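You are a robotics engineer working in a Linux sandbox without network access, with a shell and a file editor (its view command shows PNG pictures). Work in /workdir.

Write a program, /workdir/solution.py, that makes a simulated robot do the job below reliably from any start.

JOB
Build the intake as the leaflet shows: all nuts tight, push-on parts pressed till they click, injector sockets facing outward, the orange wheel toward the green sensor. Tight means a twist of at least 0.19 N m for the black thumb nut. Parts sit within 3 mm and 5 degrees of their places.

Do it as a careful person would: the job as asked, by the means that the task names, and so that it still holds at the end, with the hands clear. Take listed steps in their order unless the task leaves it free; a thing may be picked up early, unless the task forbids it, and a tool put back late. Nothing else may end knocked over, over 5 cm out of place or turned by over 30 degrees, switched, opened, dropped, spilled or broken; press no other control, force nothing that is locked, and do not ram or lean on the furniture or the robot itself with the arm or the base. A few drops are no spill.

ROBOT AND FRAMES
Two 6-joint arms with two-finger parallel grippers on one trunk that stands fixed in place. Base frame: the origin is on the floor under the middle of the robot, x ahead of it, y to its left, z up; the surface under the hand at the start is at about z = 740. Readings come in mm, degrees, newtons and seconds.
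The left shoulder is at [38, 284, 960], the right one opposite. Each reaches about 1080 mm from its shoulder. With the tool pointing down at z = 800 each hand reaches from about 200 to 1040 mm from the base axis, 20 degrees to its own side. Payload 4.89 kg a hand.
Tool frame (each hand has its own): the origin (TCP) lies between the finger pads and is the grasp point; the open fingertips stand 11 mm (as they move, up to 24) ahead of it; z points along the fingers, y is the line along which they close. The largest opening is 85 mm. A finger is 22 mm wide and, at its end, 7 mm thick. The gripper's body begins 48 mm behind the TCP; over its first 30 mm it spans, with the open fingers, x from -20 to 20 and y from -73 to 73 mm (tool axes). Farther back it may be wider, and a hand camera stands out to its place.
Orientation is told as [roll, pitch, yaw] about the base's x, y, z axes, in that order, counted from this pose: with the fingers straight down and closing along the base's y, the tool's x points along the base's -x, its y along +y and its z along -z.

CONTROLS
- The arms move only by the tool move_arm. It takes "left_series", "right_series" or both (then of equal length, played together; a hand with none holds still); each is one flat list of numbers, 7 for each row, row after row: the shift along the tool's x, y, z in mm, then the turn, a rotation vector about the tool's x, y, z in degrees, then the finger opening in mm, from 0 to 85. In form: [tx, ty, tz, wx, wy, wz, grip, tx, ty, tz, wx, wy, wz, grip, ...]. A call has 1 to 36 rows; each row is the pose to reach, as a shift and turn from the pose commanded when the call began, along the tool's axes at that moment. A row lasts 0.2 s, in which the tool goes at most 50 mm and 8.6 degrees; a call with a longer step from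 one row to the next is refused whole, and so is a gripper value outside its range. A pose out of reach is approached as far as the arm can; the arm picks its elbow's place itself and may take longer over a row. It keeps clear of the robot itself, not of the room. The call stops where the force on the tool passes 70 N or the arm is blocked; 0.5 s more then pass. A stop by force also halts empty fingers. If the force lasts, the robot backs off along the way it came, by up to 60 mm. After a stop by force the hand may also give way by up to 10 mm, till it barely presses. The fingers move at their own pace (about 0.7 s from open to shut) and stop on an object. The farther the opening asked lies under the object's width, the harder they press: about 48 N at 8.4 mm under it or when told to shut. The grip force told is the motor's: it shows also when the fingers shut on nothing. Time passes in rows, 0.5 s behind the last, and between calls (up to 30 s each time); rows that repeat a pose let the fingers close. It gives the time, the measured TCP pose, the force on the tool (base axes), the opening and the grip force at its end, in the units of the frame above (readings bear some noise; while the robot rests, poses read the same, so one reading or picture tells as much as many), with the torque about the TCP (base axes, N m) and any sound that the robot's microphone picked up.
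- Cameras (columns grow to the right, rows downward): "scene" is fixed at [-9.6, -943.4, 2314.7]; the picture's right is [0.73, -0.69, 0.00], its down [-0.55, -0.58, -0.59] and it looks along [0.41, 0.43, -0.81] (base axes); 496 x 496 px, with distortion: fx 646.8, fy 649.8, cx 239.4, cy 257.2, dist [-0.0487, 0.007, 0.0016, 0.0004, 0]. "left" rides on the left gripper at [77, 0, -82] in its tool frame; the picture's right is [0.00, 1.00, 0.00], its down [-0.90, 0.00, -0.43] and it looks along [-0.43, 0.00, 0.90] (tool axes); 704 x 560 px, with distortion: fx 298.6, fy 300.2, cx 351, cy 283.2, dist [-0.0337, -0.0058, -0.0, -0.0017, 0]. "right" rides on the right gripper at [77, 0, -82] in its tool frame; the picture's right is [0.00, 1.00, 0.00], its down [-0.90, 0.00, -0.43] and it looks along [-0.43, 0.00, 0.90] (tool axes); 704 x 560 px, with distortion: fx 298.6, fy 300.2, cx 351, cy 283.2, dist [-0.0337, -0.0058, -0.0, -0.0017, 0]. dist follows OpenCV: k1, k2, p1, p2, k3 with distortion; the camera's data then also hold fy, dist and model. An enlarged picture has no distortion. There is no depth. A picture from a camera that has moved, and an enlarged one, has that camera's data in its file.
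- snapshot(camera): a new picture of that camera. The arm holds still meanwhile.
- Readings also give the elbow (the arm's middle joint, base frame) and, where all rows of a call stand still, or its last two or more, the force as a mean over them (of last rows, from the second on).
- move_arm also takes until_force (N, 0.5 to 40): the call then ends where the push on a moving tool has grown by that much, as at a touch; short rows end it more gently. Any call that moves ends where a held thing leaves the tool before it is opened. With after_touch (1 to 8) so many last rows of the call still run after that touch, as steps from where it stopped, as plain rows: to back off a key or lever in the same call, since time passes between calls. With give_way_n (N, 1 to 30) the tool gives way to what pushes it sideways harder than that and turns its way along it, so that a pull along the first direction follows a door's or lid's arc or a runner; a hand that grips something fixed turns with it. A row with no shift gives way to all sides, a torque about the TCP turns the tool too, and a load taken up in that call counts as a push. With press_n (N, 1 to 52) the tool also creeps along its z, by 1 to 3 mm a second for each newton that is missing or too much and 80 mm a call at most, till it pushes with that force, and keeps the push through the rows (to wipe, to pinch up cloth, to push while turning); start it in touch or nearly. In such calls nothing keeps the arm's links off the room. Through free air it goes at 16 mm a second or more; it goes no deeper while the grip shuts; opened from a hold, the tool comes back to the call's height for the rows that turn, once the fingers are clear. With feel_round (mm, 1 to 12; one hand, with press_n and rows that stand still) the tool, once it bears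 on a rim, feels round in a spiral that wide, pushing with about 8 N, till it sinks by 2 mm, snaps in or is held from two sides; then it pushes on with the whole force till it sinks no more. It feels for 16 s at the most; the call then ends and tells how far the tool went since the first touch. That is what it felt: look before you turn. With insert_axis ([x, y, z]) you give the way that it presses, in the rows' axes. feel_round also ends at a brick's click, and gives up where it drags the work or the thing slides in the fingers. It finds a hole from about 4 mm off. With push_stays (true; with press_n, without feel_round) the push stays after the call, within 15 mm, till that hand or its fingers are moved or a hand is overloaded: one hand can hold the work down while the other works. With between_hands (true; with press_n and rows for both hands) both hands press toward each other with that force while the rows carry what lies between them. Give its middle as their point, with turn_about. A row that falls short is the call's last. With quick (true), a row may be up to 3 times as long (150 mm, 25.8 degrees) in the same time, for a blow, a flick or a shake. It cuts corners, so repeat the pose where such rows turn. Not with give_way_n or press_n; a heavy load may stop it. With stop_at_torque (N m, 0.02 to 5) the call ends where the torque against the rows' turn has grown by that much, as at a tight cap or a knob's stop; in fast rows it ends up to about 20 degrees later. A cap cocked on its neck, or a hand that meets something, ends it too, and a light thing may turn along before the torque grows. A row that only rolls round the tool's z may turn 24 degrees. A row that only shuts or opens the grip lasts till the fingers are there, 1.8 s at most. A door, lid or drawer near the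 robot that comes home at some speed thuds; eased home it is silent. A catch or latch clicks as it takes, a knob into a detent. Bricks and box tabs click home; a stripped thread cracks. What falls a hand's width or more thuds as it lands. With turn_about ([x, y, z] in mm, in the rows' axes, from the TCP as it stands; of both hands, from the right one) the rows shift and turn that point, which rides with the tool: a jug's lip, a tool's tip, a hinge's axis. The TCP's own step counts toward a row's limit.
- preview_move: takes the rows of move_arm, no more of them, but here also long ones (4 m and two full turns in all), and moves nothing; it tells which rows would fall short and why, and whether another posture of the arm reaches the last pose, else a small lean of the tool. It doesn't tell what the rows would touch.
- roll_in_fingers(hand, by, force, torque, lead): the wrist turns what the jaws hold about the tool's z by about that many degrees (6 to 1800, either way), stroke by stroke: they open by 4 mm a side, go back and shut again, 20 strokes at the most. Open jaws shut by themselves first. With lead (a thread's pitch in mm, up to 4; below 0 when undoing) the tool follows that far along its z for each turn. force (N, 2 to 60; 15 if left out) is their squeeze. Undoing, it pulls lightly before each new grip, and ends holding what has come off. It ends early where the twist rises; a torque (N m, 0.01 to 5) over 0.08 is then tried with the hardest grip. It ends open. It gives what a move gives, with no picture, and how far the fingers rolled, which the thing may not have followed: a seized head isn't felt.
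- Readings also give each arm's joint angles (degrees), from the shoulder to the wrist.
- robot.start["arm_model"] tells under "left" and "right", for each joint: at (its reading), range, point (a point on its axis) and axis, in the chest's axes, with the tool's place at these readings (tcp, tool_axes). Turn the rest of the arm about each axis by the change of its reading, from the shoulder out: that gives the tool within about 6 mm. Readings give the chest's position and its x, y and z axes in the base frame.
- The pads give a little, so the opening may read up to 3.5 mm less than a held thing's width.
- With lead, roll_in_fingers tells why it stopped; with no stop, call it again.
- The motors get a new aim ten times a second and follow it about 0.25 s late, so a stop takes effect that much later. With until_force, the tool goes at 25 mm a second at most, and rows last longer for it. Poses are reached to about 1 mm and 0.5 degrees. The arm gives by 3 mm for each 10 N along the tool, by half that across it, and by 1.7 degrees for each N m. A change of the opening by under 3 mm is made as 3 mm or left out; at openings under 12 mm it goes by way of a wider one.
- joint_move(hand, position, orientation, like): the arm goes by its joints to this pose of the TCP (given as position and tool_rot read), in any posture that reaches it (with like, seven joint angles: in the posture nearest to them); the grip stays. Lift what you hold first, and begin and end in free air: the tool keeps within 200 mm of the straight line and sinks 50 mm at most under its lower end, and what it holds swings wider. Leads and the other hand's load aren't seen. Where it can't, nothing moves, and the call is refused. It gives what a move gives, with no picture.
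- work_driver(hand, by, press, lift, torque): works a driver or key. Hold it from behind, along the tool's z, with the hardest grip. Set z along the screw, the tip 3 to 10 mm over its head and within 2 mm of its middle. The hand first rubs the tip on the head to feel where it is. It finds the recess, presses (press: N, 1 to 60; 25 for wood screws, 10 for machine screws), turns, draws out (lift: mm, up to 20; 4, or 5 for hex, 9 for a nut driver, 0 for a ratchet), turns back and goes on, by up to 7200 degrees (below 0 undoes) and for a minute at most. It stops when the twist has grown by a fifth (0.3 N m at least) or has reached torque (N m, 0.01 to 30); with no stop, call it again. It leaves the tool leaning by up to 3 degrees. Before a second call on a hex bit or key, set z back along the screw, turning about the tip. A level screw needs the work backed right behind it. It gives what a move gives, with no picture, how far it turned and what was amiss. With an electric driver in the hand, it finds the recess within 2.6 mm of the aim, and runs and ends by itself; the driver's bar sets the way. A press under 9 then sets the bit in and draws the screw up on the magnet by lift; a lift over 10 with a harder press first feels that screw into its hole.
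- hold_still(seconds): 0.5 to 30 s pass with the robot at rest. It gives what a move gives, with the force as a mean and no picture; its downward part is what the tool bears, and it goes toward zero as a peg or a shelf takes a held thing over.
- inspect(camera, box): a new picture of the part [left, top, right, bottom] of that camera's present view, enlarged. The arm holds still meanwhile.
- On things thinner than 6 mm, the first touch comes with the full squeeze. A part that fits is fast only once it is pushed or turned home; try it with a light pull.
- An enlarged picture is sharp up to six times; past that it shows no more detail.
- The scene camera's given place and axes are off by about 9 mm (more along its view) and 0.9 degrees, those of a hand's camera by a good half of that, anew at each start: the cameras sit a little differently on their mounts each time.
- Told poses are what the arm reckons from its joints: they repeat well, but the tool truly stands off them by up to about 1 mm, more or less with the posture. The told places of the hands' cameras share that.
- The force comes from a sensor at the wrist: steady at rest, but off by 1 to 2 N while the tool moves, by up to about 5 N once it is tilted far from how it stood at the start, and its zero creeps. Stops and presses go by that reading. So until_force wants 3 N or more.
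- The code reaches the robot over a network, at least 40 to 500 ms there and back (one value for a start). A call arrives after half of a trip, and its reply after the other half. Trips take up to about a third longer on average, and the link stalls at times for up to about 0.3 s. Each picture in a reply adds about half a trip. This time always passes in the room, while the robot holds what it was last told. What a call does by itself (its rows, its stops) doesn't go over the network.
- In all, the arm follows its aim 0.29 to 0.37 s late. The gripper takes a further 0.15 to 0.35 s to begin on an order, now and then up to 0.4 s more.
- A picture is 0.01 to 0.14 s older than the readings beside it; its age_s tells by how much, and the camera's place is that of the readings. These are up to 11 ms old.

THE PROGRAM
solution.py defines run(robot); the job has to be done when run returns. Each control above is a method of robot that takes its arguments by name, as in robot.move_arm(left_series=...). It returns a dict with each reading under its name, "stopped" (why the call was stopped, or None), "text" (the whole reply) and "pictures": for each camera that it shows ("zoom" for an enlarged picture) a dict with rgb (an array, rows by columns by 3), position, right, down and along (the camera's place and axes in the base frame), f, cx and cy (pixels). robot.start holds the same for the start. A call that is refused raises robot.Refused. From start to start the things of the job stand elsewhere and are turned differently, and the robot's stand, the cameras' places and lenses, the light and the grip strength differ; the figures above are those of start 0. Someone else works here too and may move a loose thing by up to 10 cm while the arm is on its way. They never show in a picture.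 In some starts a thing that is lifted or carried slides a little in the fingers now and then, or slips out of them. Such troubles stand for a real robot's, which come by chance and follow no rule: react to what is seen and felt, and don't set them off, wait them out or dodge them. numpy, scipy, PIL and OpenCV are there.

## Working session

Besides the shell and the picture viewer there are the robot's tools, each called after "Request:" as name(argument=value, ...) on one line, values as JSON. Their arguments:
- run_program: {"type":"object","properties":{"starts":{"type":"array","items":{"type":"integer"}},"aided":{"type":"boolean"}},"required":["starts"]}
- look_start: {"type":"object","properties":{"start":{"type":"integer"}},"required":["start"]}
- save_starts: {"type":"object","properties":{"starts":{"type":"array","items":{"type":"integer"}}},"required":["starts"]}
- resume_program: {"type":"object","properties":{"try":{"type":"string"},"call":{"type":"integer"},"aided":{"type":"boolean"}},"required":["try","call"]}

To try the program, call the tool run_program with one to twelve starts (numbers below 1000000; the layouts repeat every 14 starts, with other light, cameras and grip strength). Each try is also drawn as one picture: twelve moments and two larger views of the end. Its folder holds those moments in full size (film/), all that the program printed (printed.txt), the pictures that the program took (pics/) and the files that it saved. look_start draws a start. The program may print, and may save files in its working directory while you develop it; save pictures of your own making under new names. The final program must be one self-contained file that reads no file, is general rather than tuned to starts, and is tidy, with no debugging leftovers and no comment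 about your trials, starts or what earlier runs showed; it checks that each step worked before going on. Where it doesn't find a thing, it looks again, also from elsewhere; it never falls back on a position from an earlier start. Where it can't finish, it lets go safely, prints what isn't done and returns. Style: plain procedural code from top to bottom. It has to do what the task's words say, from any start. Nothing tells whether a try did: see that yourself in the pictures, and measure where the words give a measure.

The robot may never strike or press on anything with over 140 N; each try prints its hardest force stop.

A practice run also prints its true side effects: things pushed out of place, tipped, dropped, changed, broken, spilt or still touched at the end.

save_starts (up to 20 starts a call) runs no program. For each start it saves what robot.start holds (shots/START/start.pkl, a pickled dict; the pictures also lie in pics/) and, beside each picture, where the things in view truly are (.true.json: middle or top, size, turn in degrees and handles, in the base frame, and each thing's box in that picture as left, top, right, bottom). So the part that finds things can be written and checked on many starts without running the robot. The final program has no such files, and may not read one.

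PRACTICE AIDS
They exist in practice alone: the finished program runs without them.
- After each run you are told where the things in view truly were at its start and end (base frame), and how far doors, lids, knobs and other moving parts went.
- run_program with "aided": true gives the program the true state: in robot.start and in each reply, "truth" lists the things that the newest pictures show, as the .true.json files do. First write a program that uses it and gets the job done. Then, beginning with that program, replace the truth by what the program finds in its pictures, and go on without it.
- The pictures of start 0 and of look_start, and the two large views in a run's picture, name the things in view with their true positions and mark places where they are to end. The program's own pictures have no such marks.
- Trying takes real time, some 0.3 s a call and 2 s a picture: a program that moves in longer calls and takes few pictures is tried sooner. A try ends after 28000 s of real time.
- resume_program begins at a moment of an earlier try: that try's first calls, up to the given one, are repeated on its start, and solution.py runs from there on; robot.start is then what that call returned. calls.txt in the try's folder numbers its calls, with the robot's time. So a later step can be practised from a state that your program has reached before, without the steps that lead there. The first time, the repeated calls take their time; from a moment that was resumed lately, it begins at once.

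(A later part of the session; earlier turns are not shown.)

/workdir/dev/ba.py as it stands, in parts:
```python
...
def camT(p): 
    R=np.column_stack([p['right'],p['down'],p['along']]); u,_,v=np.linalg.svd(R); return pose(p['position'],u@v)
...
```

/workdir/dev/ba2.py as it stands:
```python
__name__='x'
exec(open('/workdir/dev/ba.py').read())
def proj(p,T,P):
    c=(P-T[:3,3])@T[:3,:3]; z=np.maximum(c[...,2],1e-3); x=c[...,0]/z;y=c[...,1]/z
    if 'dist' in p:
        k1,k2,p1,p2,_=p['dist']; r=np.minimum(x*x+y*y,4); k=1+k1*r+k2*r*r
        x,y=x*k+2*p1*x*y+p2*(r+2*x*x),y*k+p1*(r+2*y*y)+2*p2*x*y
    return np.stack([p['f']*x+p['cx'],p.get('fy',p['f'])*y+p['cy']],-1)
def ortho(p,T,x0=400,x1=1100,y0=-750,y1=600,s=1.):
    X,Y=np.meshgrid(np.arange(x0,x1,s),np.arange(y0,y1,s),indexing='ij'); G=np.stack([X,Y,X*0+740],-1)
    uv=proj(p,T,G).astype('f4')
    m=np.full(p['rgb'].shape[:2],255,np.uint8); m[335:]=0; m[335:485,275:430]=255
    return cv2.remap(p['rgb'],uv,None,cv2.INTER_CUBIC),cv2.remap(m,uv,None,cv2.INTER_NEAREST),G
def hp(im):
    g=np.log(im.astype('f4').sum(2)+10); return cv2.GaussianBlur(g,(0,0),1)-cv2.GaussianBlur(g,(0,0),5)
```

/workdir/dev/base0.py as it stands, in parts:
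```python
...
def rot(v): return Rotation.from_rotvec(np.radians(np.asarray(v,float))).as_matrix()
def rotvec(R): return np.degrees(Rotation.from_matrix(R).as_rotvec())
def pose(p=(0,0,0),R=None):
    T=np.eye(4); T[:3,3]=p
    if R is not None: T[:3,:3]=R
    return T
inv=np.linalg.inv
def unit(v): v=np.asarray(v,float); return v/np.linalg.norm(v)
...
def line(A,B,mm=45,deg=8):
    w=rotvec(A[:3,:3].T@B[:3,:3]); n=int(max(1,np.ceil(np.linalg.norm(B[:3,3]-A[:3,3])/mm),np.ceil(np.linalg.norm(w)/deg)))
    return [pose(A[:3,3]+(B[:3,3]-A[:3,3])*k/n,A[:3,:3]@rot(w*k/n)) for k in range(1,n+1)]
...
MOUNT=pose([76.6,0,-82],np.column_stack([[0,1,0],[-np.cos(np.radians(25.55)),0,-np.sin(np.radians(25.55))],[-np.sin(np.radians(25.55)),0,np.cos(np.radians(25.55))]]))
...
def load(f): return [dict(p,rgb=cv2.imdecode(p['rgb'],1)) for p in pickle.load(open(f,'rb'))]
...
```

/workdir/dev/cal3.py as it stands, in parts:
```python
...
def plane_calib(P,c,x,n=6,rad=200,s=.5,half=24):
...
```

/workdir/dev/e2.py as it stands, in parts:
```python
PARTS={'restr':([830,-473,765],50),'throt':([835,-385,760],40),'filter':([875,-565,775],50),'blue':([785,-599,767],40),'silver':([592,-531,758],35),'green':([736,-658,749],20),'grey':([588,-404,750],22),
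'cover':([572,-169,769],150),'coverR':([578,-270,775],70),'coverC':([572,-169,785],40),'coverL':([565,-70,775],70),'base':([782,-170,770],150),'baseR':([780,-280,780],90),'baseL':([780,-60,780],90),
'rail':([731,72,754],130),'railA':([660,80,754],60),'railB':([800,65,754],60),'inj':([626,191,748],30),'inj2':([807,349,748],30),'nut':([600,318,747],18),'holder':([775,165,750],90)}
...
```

```bash
cd /workdir && python3 - <<'E'
exec(open('/workdir/dev/cal3.py').read())
A=load('runs/007_start0/pics.pkl')
B=pickle.load(open('runs/005_start0/pics.pkl','rb'))
for h,c in (('right',(660,-580)),('left',(660,300))):
    plane_calib([p for p in A if p['hand']==h and p['tag'] in('spin','cal')],c,np.zeros(6),11)
    plane_calib([p for p in A if p['hand']==h and p['tag'] in('spinz','cal')],c,np.zeros(6))
for h,c in (('right',(700,-400)),('left',(660,200))):
    plane_calib([p for p in B if p['hand']==h and p['tag'] in('cal',)],c,np.zeros(6),11)
for p in A:
    if p['tag']=='spin': print(np.round((inv(p['tool'][p['hand']])@camT(p))[:3,3],2),np.round((inv(p['cmd'][p['hand']])@camT(p))[:3,3],2),np.round(rotvec((inv(p['cmd'][p['hand']]@MOUNT)@camT(p))[:3,:3]),2))
E
```

```text
28543 [-0.137 -3.812 -6.619  0.134 -0.301  0.05 ] 0.20208718573215378
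34403 [-0.128 -3.805 -6.649  0.137 -0.305  0.045] 0.19697310347663688
[-0.343 -3.786 -5.983  0.217 -0.309  0.047 -0.2   -0.283 -0.295 -0.404
 -0.015] 0.187076322077246
16630 [-0.31  -3.74  -6.692  0.178 -0.295  0.041] 0.22690217521630984
19920 [-0.339 -3.767 -6.721  0.172 -0.291  0.04 ] 0.22333918527488095
16568 [ 0.26  -1.12   9.481 -0.114 -0.316 -0.367] 0.2291293086654207
17229 [ 0.256 -1.144  9.517 -0.116 -0.314 -0.368] 0.2300443038707698
[ 0.207 -1.876  9.71   0.041 -0.354 -0.384 -0.058  0.121 -0.298 -1.877
 -0.054] 0.21320692086760573
10113 [ 0.066 -1.242  9.262 -0.106 -0.316 -0.344] 0.2355220522590571
10478 [ 0.071 -1.262  9.313 -0.109 -0.315 -0.35 ] 0.24531778382237235
2391 [ 0.156 -3.473 -6.942  0.125 -0.32   0.052] 0.15071912481477057
2971 [ 0.149 -3.486 -6.945  0.123 -0.319  0.054] 0.15179587098037928
[-0.56  -4.518 -5.28   0.199 -0.333  0.032 -0.568 -0.527 -0.69  -1.389
 -0.042] 0.14124888916160216
7912 [ 0.061 -0.92  10.204 -0.075 -0.236 -0.53 ] 0.25816874736841555
7155 [ 0.07  -0.898 10.192 -0.071 -0.236 -0.542] 0.21814667955259637
[-0.149 -0.828  9.986 -0.059 -0.266 -0.495  0.053  0.023 -0.369 -0.011
  0.022] 0.2156499572782451
[ 77.25   0.33 -81.9 ] [ 76.69  -0.17 -81.6 ] [ 0.12  0.08 -0.17]
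[ 76.99   0.45 -81.8 ] [ 77.03  -0.22 -81.4 ] [0.02 0.11 0.02]
[ 76.6    0.24 -81.8 ] [ 77.2  -0.2 -81.5] [-0.09  0.14 -0.01]
[ 76.27  -0.22 -82.03] [ 77.11   0.17 -81.6 ] [-0.11 -0.04  0.21]
[ 76.89  -0.46 -81.97] [ 77.09   0.28 -81.4 ] [-0.06 -0.03  0.2 ]
[ 76.8    0.22 -82.  ] [ 77.56   0.14 -81.9 ] [ 0.17  0.04 -0.06]
[ 76.78   0.22 -82.  ] [ 77.2    0.69 -82.  ] [-0.    0.12  0.05]
[ 76.66  -0.37 -82.03] [ 76.6   0.  -82. ] [-0.15  0.13 -0.08]
[ 77.02  -0.28 -82.04] [ 76.71  -0.53 -82.1 ] [-0.14  0.03 -0.14]
[ 7.711e+01 -6.000e-02 -8.203e+01] [ 77.04  -0.44 -82.1 ] [-0.03 -0.02 -0.01]
```

```bash
cd /workdir && cat > dev/meas.py <<'E'
exec(open('/workdir/dev/cal3.py').read())
A=load('/workdir/runs/007_start0/pics.pkl')
CAL={'right':np.array([-.2,-3.78,-6.7,.15,-.3,.045]),'left':np.array([.17,-1.15,9.5,-.11,-.31,-.37])}
for p in A: x=CAL[p['hand']]; p['T']=camT(p)@pose(x[:3],rot(x[3:]))
def plane_view(p,O,ex,ey,xr,yr,s,grid=10,gam=.65):
    X,Y=np.meshgrid(np.arange(xr[0],xr[1],1/s),np.arange(yr[1],yr[0],-1/s)); G=np.array(O)+X[...,None]*np.array(ex)+Y[...,None]*np.array(ey)
    im=cv2.remap(p['rgb'],proj(p,p['T'],G).astype('f4'),None,cv2.INTER_CUBIC)[...,::-1]
    im=np.ascontiguousarray((255*(im/255.)**gam).astype('u1'))
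    if grid:
        ov=im.copy()
        for x in range(int(np.ceil(xr[0]/grid))*grid,int(xr[1]),grid): u=int(round((x-xr[0])*s)); cv2.line(ov,(u,0),(u,len(im)),(255,80,0),1); cv2.putText(im,str(x),(u+1,12),0,.4,(0,0,255))
        for y in range(int(np.ceil(yr[0]/grid))*grid,int(yr[1]),grid): v=int(round((yr[1]-y)*s)); cv2.line(ov,(0,v),(im.shape[1],v),(255,80,0),1); cv2.putText(im,str(y),(0,v-1),0,.4,(0,0,255))
        im=cv2.addWeighted(im,.7,ov,.3,0)
    return im
def face_view(p,P,rad,px=380,grid=0):
    d=unit(np.array(P)-p['T'][:3,3]); ex=unit(np.cross(d,[0,0,1])); ey=np.cross(ex,d)
    im=plane_view(p,P,ex,ey,(-rad,rad),(-rad,rad),px/2/rad,grid)[:px,:px].copy()
    cv2.putText(im,'%s el%d'%(p.get('i',''),np.degrees(np.arcsin(-d[2]))),(5,px-6),0,.5,(0,0,255)); return im
for i,p in enumerate(A): p['i']=i
def sheet(ims,n,f='/workdir/v/a.png'):
    h=max(i.shape[0] for i in ims); w=max(i.shape[1] for i in ims)
    ims=[np.pad(i,((0,h-i.shape[0]),(0,w-i.shape[1]),(0,0))) for i in ims]; ims+=[ims[0]*0]*(-len(ims)%n)
    cv2.imwrite(f,np.vstack([np.hstack(ims[k:k+n]) for k in range(0,len(ims),n)]))
exec(open('/workdir/dev/e2.py').read().split('def at')[0])
E
python3 - <<'E'
exec(open('/workdir/dev/meas.py').read())
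ims=[]
for n,k in (('restr',5),('throt',4),('filter',2),('blue',2),('silver',2),('green',5),('grey',5)):
    L=[p for p in A if p['tag']==n]; L=L[-k:] if n not in('filter','blue','silver') else [L[0],L[-1]]
    ims+=[face_view(p,*PARTS[n]) for p in L]
sheet(ims,5)
E
```

```text
(no output)
```

View /workdir/v/a.png

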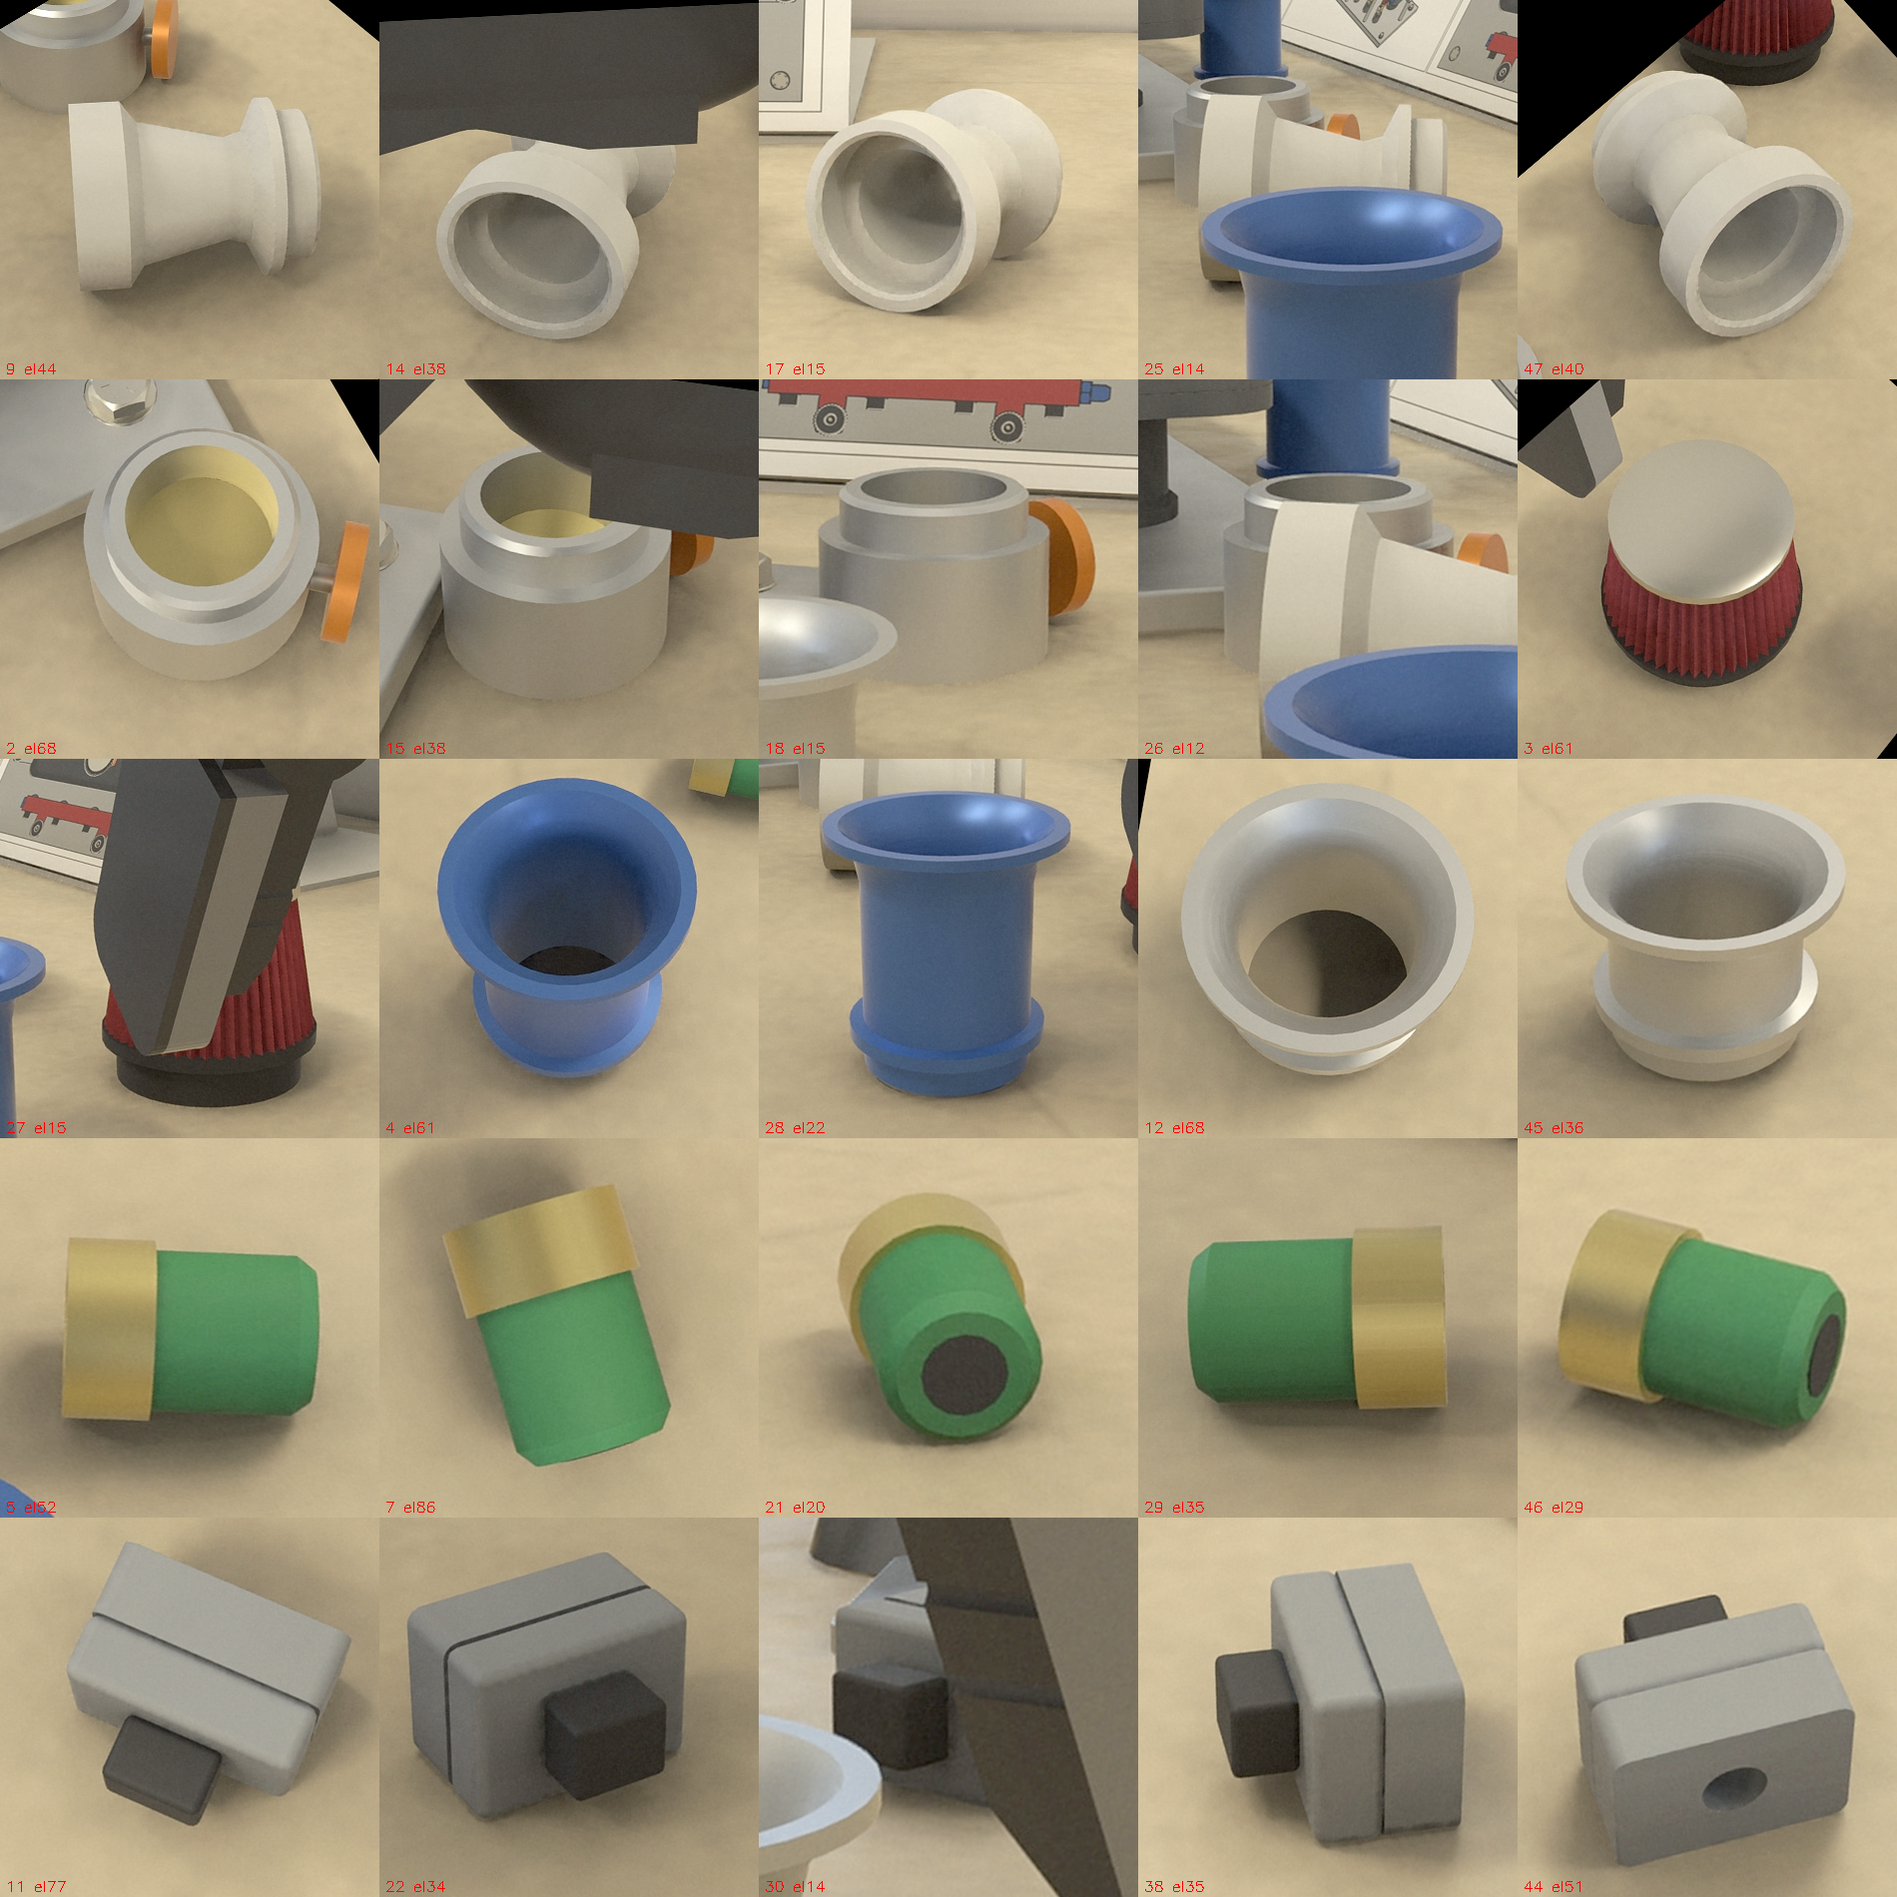

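```bash
cd /workdir && python3 - <<'E'
exec(open('/workdir/dev/meas.py').read())
ims=[]
for n in ('inj','inj2','nut'):
    L=[p for p in A if p['tag']==n]
    ims+=[face_view(p,*PARTS[n],grid=10 if n!='nut' else 5) for p in L]
sheet(ims,5)
for n in ('rail','railA','railB','base','baseR','baseL','cover','coverR','coverC','coverL','holder','filter'):
    print(n,[(p['i'],np.round(p['T'][:3,3]).astype(int).tolist()) for p in A if p['tag']==n])
E
```

```text
rail [(78, [732, 80, 991]), (84, [759, 392, 844]), (103, [720, -78, 991])]
railA [(76, [628, 200, 931]), (79, [732, 80, 991]), (85, [759, 392, 844]), (98, [478, 228, 824]), (104, [720, -78, 991])]
railB [(80, [732, 80, 991]), (86, [759, 392, 844]), (105, [720, -78, 991])]
base [(32, [699, -808, 860]), (36, [780, -568, 931]), (42, [775, -170, 1055]), (90, [759, 392, 844])]
baseR [(35, [780, -567, 931]), (40, [775, -170, 1055]), (53, [566, -169, 1026]), (60, [372, -169, 900])]
baseL [(41, [775, -170, 1055]), (54, [566, -169, 1026]), (61, [372, -169, 900]), (82, [732, 80, 991]), (91, [759, 392, 844])]
cover [(33, [699, -808, 860]), (52, [566, -169, 1026]), (59, [372, -169, 900])]
coverR [(13, [584, -450, 965]), (37, [780, -568, 931]), (49, [566, -169, 1026]), (56, [372, -169, 900])]
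coverC [(50, [566, -169, 1026]), (57, [372, -169, 900])]
coverL [(51, [566, -169, 1026]), (58, [372, -169, 900])]
holder [(75, [627, 200, 931]), (81, [732, 80, 991]), (87, [759, 392, 844])]
filter [(3, [795, -470, 1005]), (19, [422, -501, 881]), (27, [698, -808, 860])]
```

View /workdir/v/a.png

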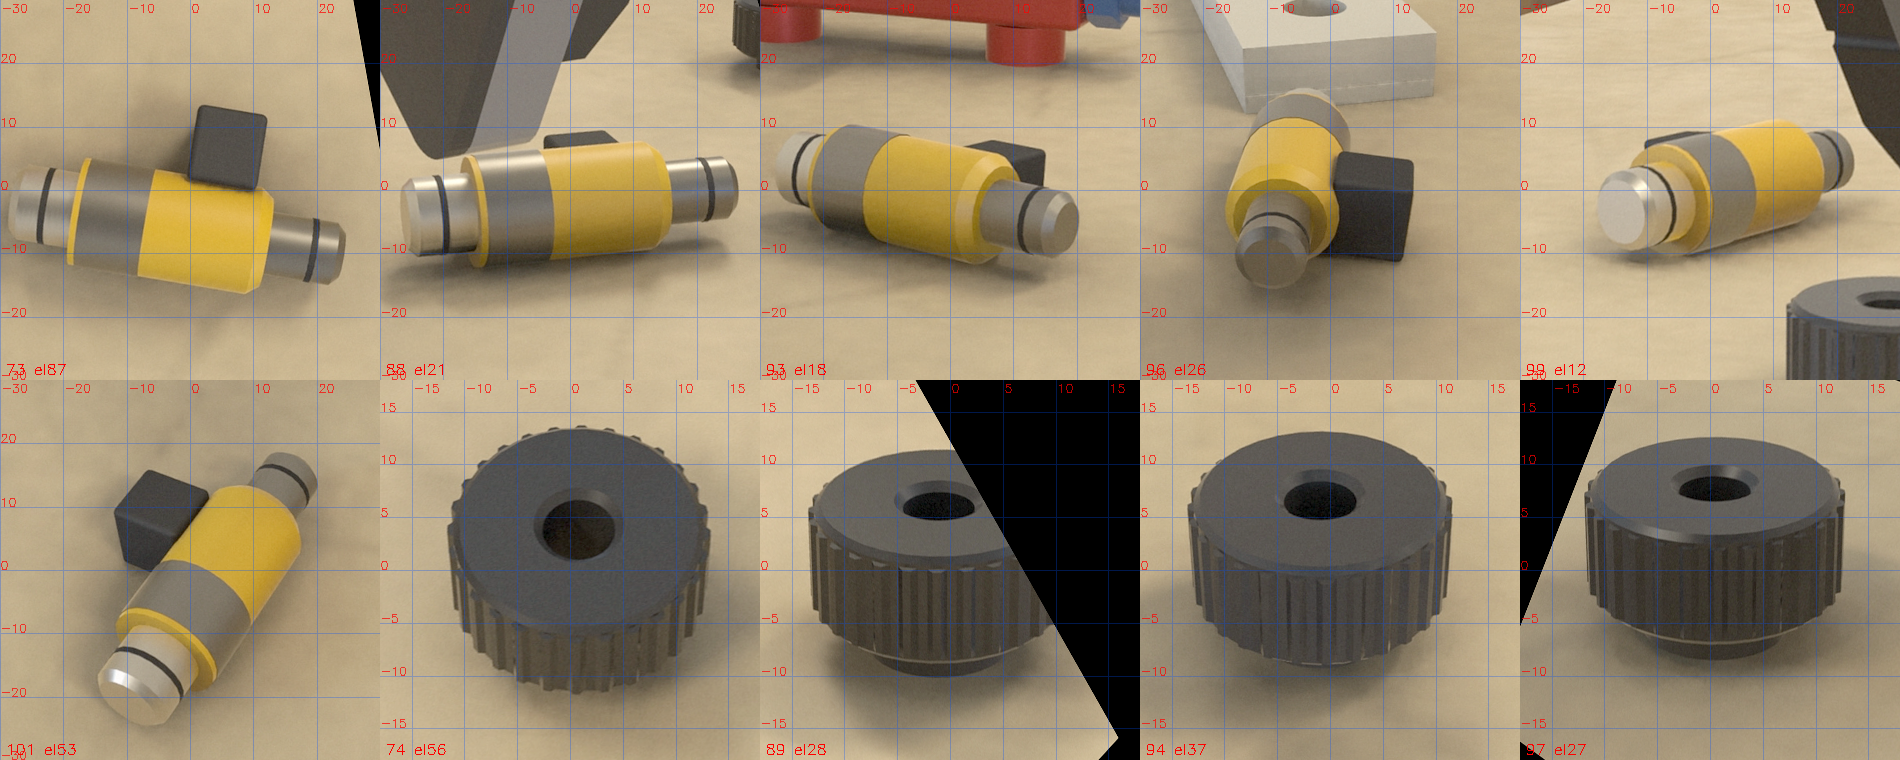

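```bash
cd /workdir && python3 - <<'E'
exec(open('/workdir/dev/meas.py').read())
def raw(i): 
    im=(255*(A[i]['rgb'][:560][::-1,::-1,::-1]/255.)**.7).astype('u1').copy(); cv2.putText(im,str(i),(5,20),0,.7,(0,0,255)); return im
sheet([raw(i) for i in (35,60,91,56,57,58,85,86,75)],3)
E
```

```text
(no output)
```

View /workdir/v/a.png

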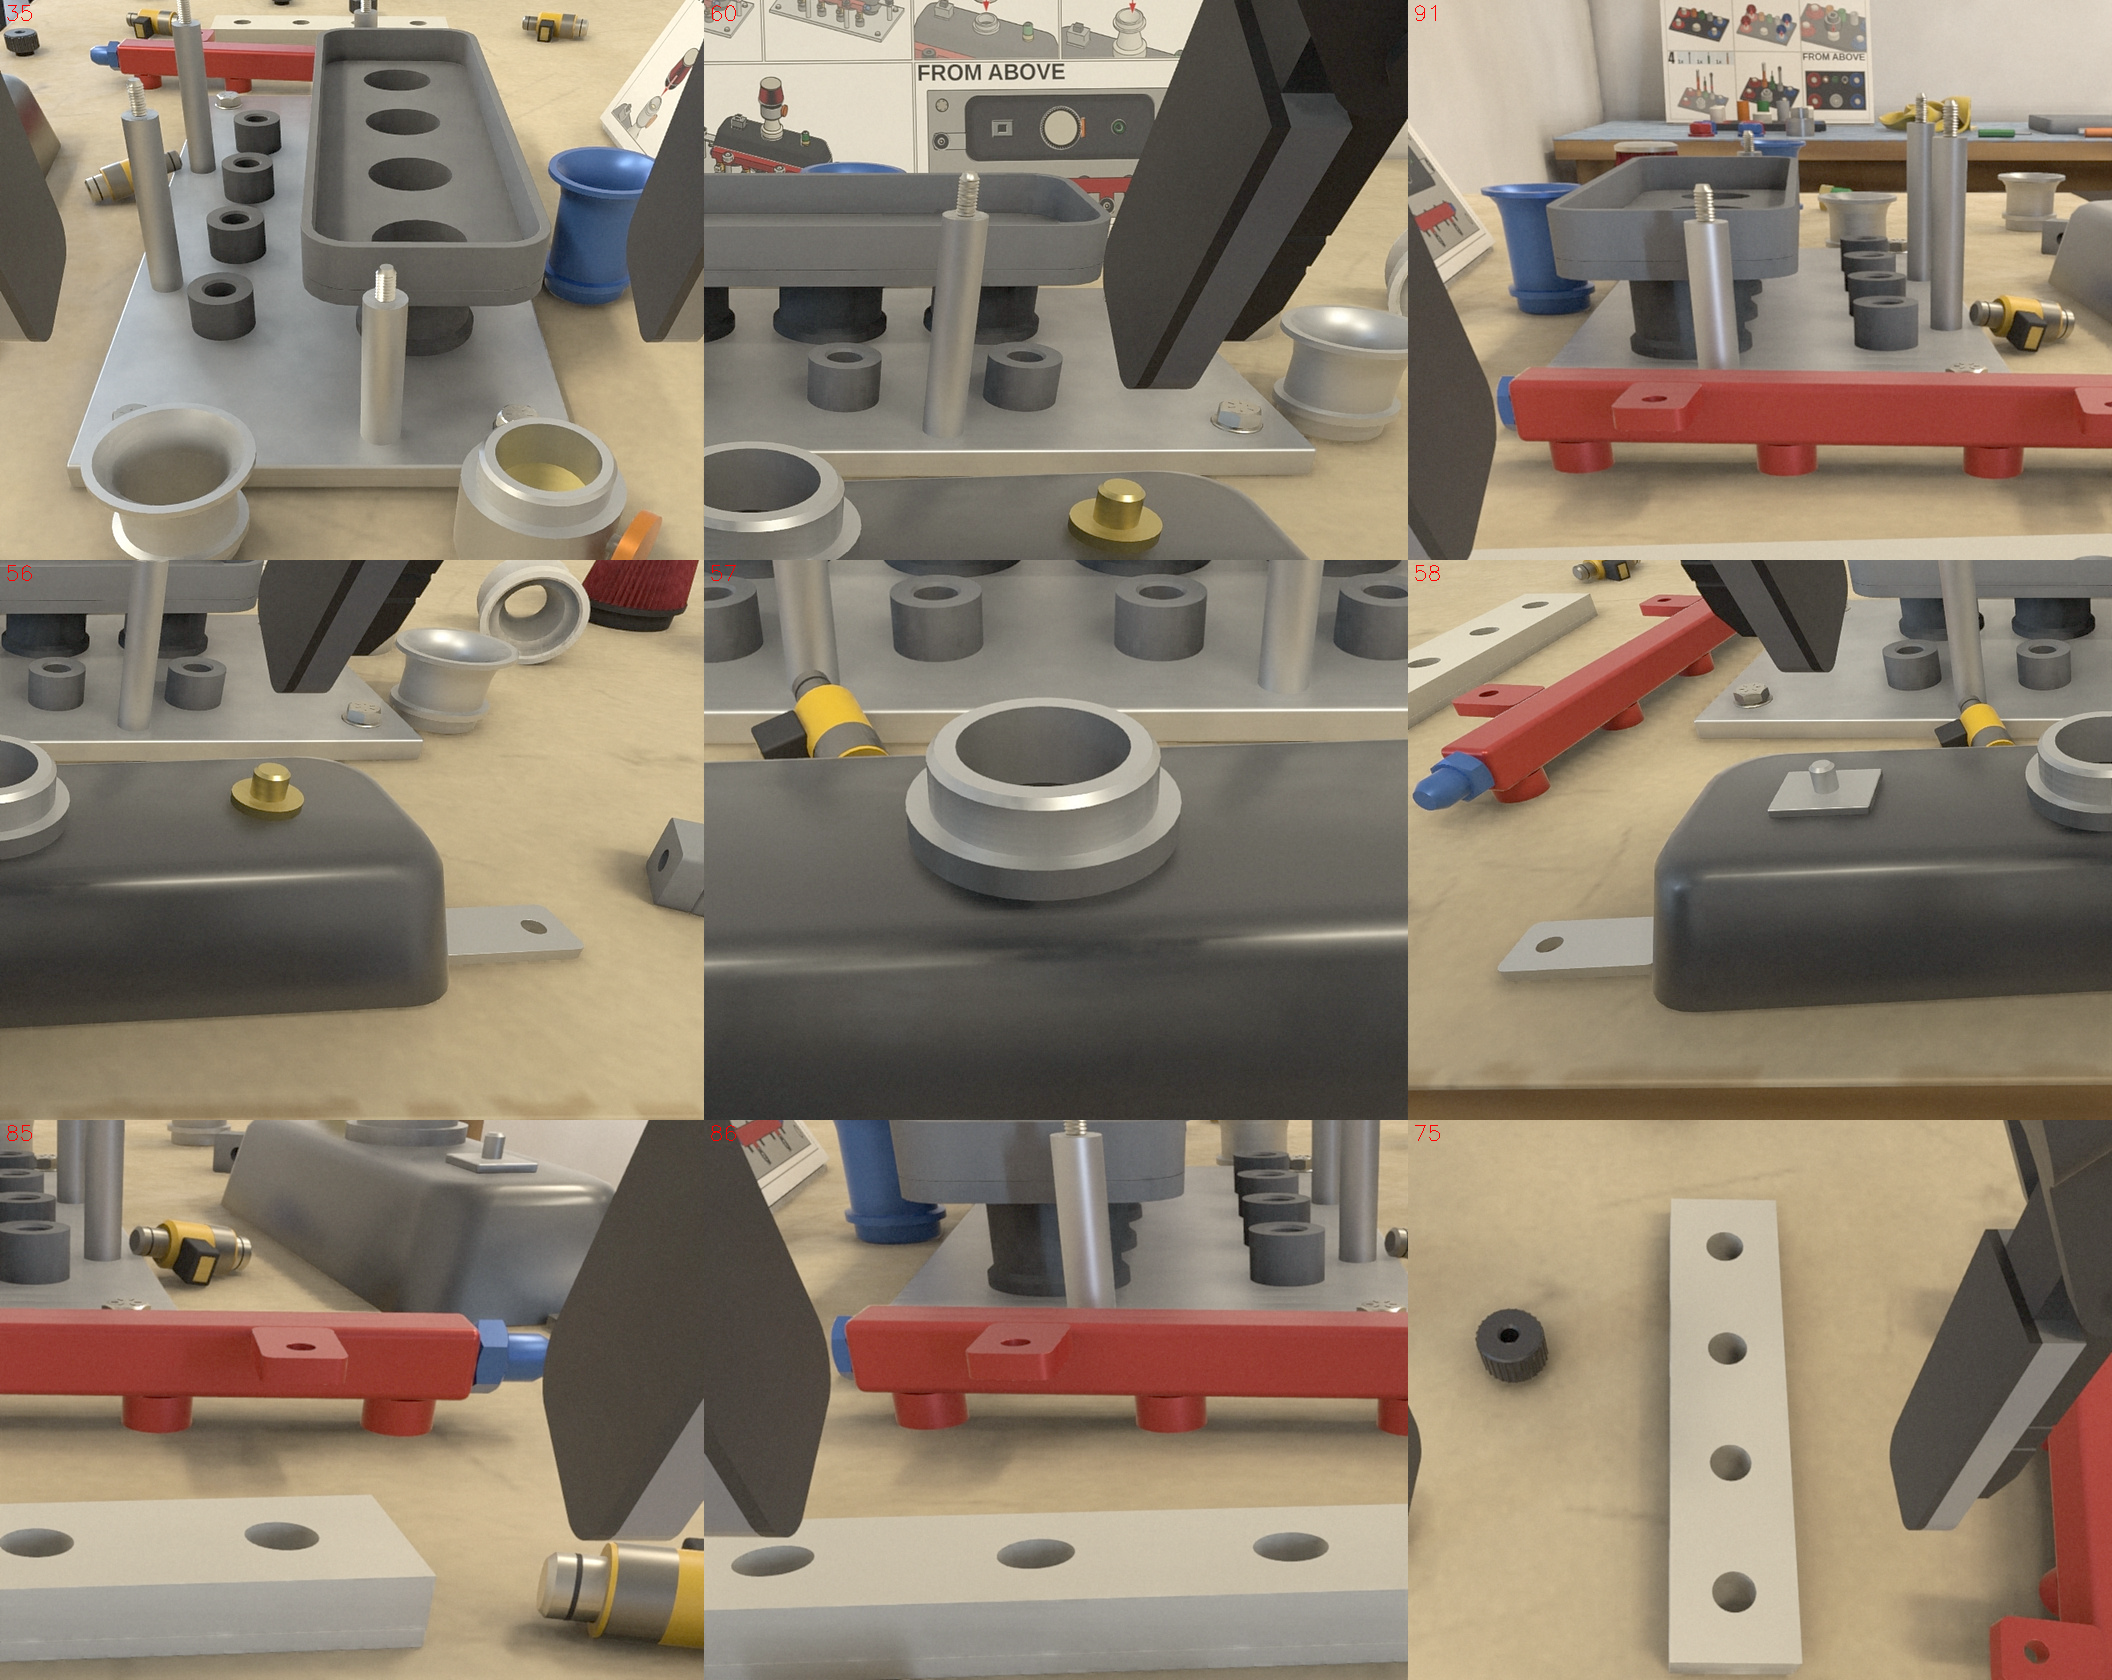

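```bash
cd /workdir && python3 - <<'E'
exec(open('/workdir/dev/meas.py').read())
def tri(obs):
    M=np.zeros((3,3));b=np.zeros(3);L=[]
    for i,(u,v) in obs:
        p=A[i]; u=703-u; v=559-v
        d=p['T'][:3,:3]@unit([(u-p['cx'])/p['f'],(v-p['cy'])/p['f'],1]); Q=np.eye(3)-np.outer(d,d); M+=Q;b+=Q@p['T'][:3,3];L.append((Q,p['T'][:3,3]))
    x=np.linalg.solve(M,b); return np.round(x,1),[round(np.linalg.norm(Q@(x-o)),1) for Q,o in L]
print('front stud top',tri([(35,(135,82)),(60,(968-704,174)),(91,(1921-1408,94))]))
print('front stud shoulder',tri([(35,(139,114)),(60,(965-704,215)),(91,(1921-1408,123))]))
print('boss R',tri([(35,(219,288)),(60,(1025-704,356)),(56,(198,668-560))]))
print('plate corner',tri([(35,(68,465)),(60,(1314-704,449)),(56,(422,740-560))]))
print('brass pin top',tri([(60,(1123-704,489)),(56,(273,770-560))]))
print('sq pin top',tri([(58,(1823-1408,764-560)),(85,(495,1134-1120))]))
a=plane_view(A[42],(783,-169,748),(0,-1,0),(1,0,0),(-200,200),(-100,100),2.6)
b=plane_view(A[42],(783,-169,795),(0,-1,0),(1,0,0),(-200,200),(-100,100),2.6)
c=plane_view(A[52],(572,-169,744),(np.sin(np.radians(4)),-np.cos(np.radians(4)),0),(np.cos(np.radians(4)),np.sin(np.radians(4)),0),(-200,200),(-70,70),2.6)
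d=plane_view(A[52],(572,-169,786),(np.sin(np.radians(4)),-np.cos(np.radians(4)),0),(np.cos(np.radians(4)),np.sin(np.radians(4)),0),(-200,200),(-70,70),2.6)
ex=(np.cos(np.radians(174)),np.sin(np.radians(174)),0); ey=np.cross([0,0,1],ex)
e=plane_view(A[78],(731,72,765),ex,ey,(-130,130),(-40,40),4)
f=plane_view(A[91],(783,-3,740),(-1,0,0),(0,0,1),(-100,100),(0,100),5.2)
cv2.imwrite('v/a.png',np.vstack([np.hstack([a,b]),np.hstack([c,d]),np.hstack([np.pad(e,((0,200),(0,0),(0,0))),f])]))
E
```

```text
front stud top (array([ 702.8, -233.5,  832.1]), [np.float64(0.4), np.float64(0.6), np.float64(0.4)])
front stud shoulder (array([ 702.5, -233.7,  820.5]), [np.float64(0.5), np.float64(0.5), np.float64(0.8)])
boss R (array([ 729.9, -265.9,  766.2]), [np.float64(0.1), np.float64(0.3), np.float64(0.4)])
plate corner (array([ 687.5, -354.6,  749.9]), [np.float64(0.0), np.float64(0.2), np.float64(0.1)])
brass pin top (array([ 435.4, -194. ,  867.5]), [np.float64(0.0), np.float64(0.0)])
sq pin top (array([568.4, -86.5, 792.3]), [np.float64(0.5), np.float64(0.5)])
```

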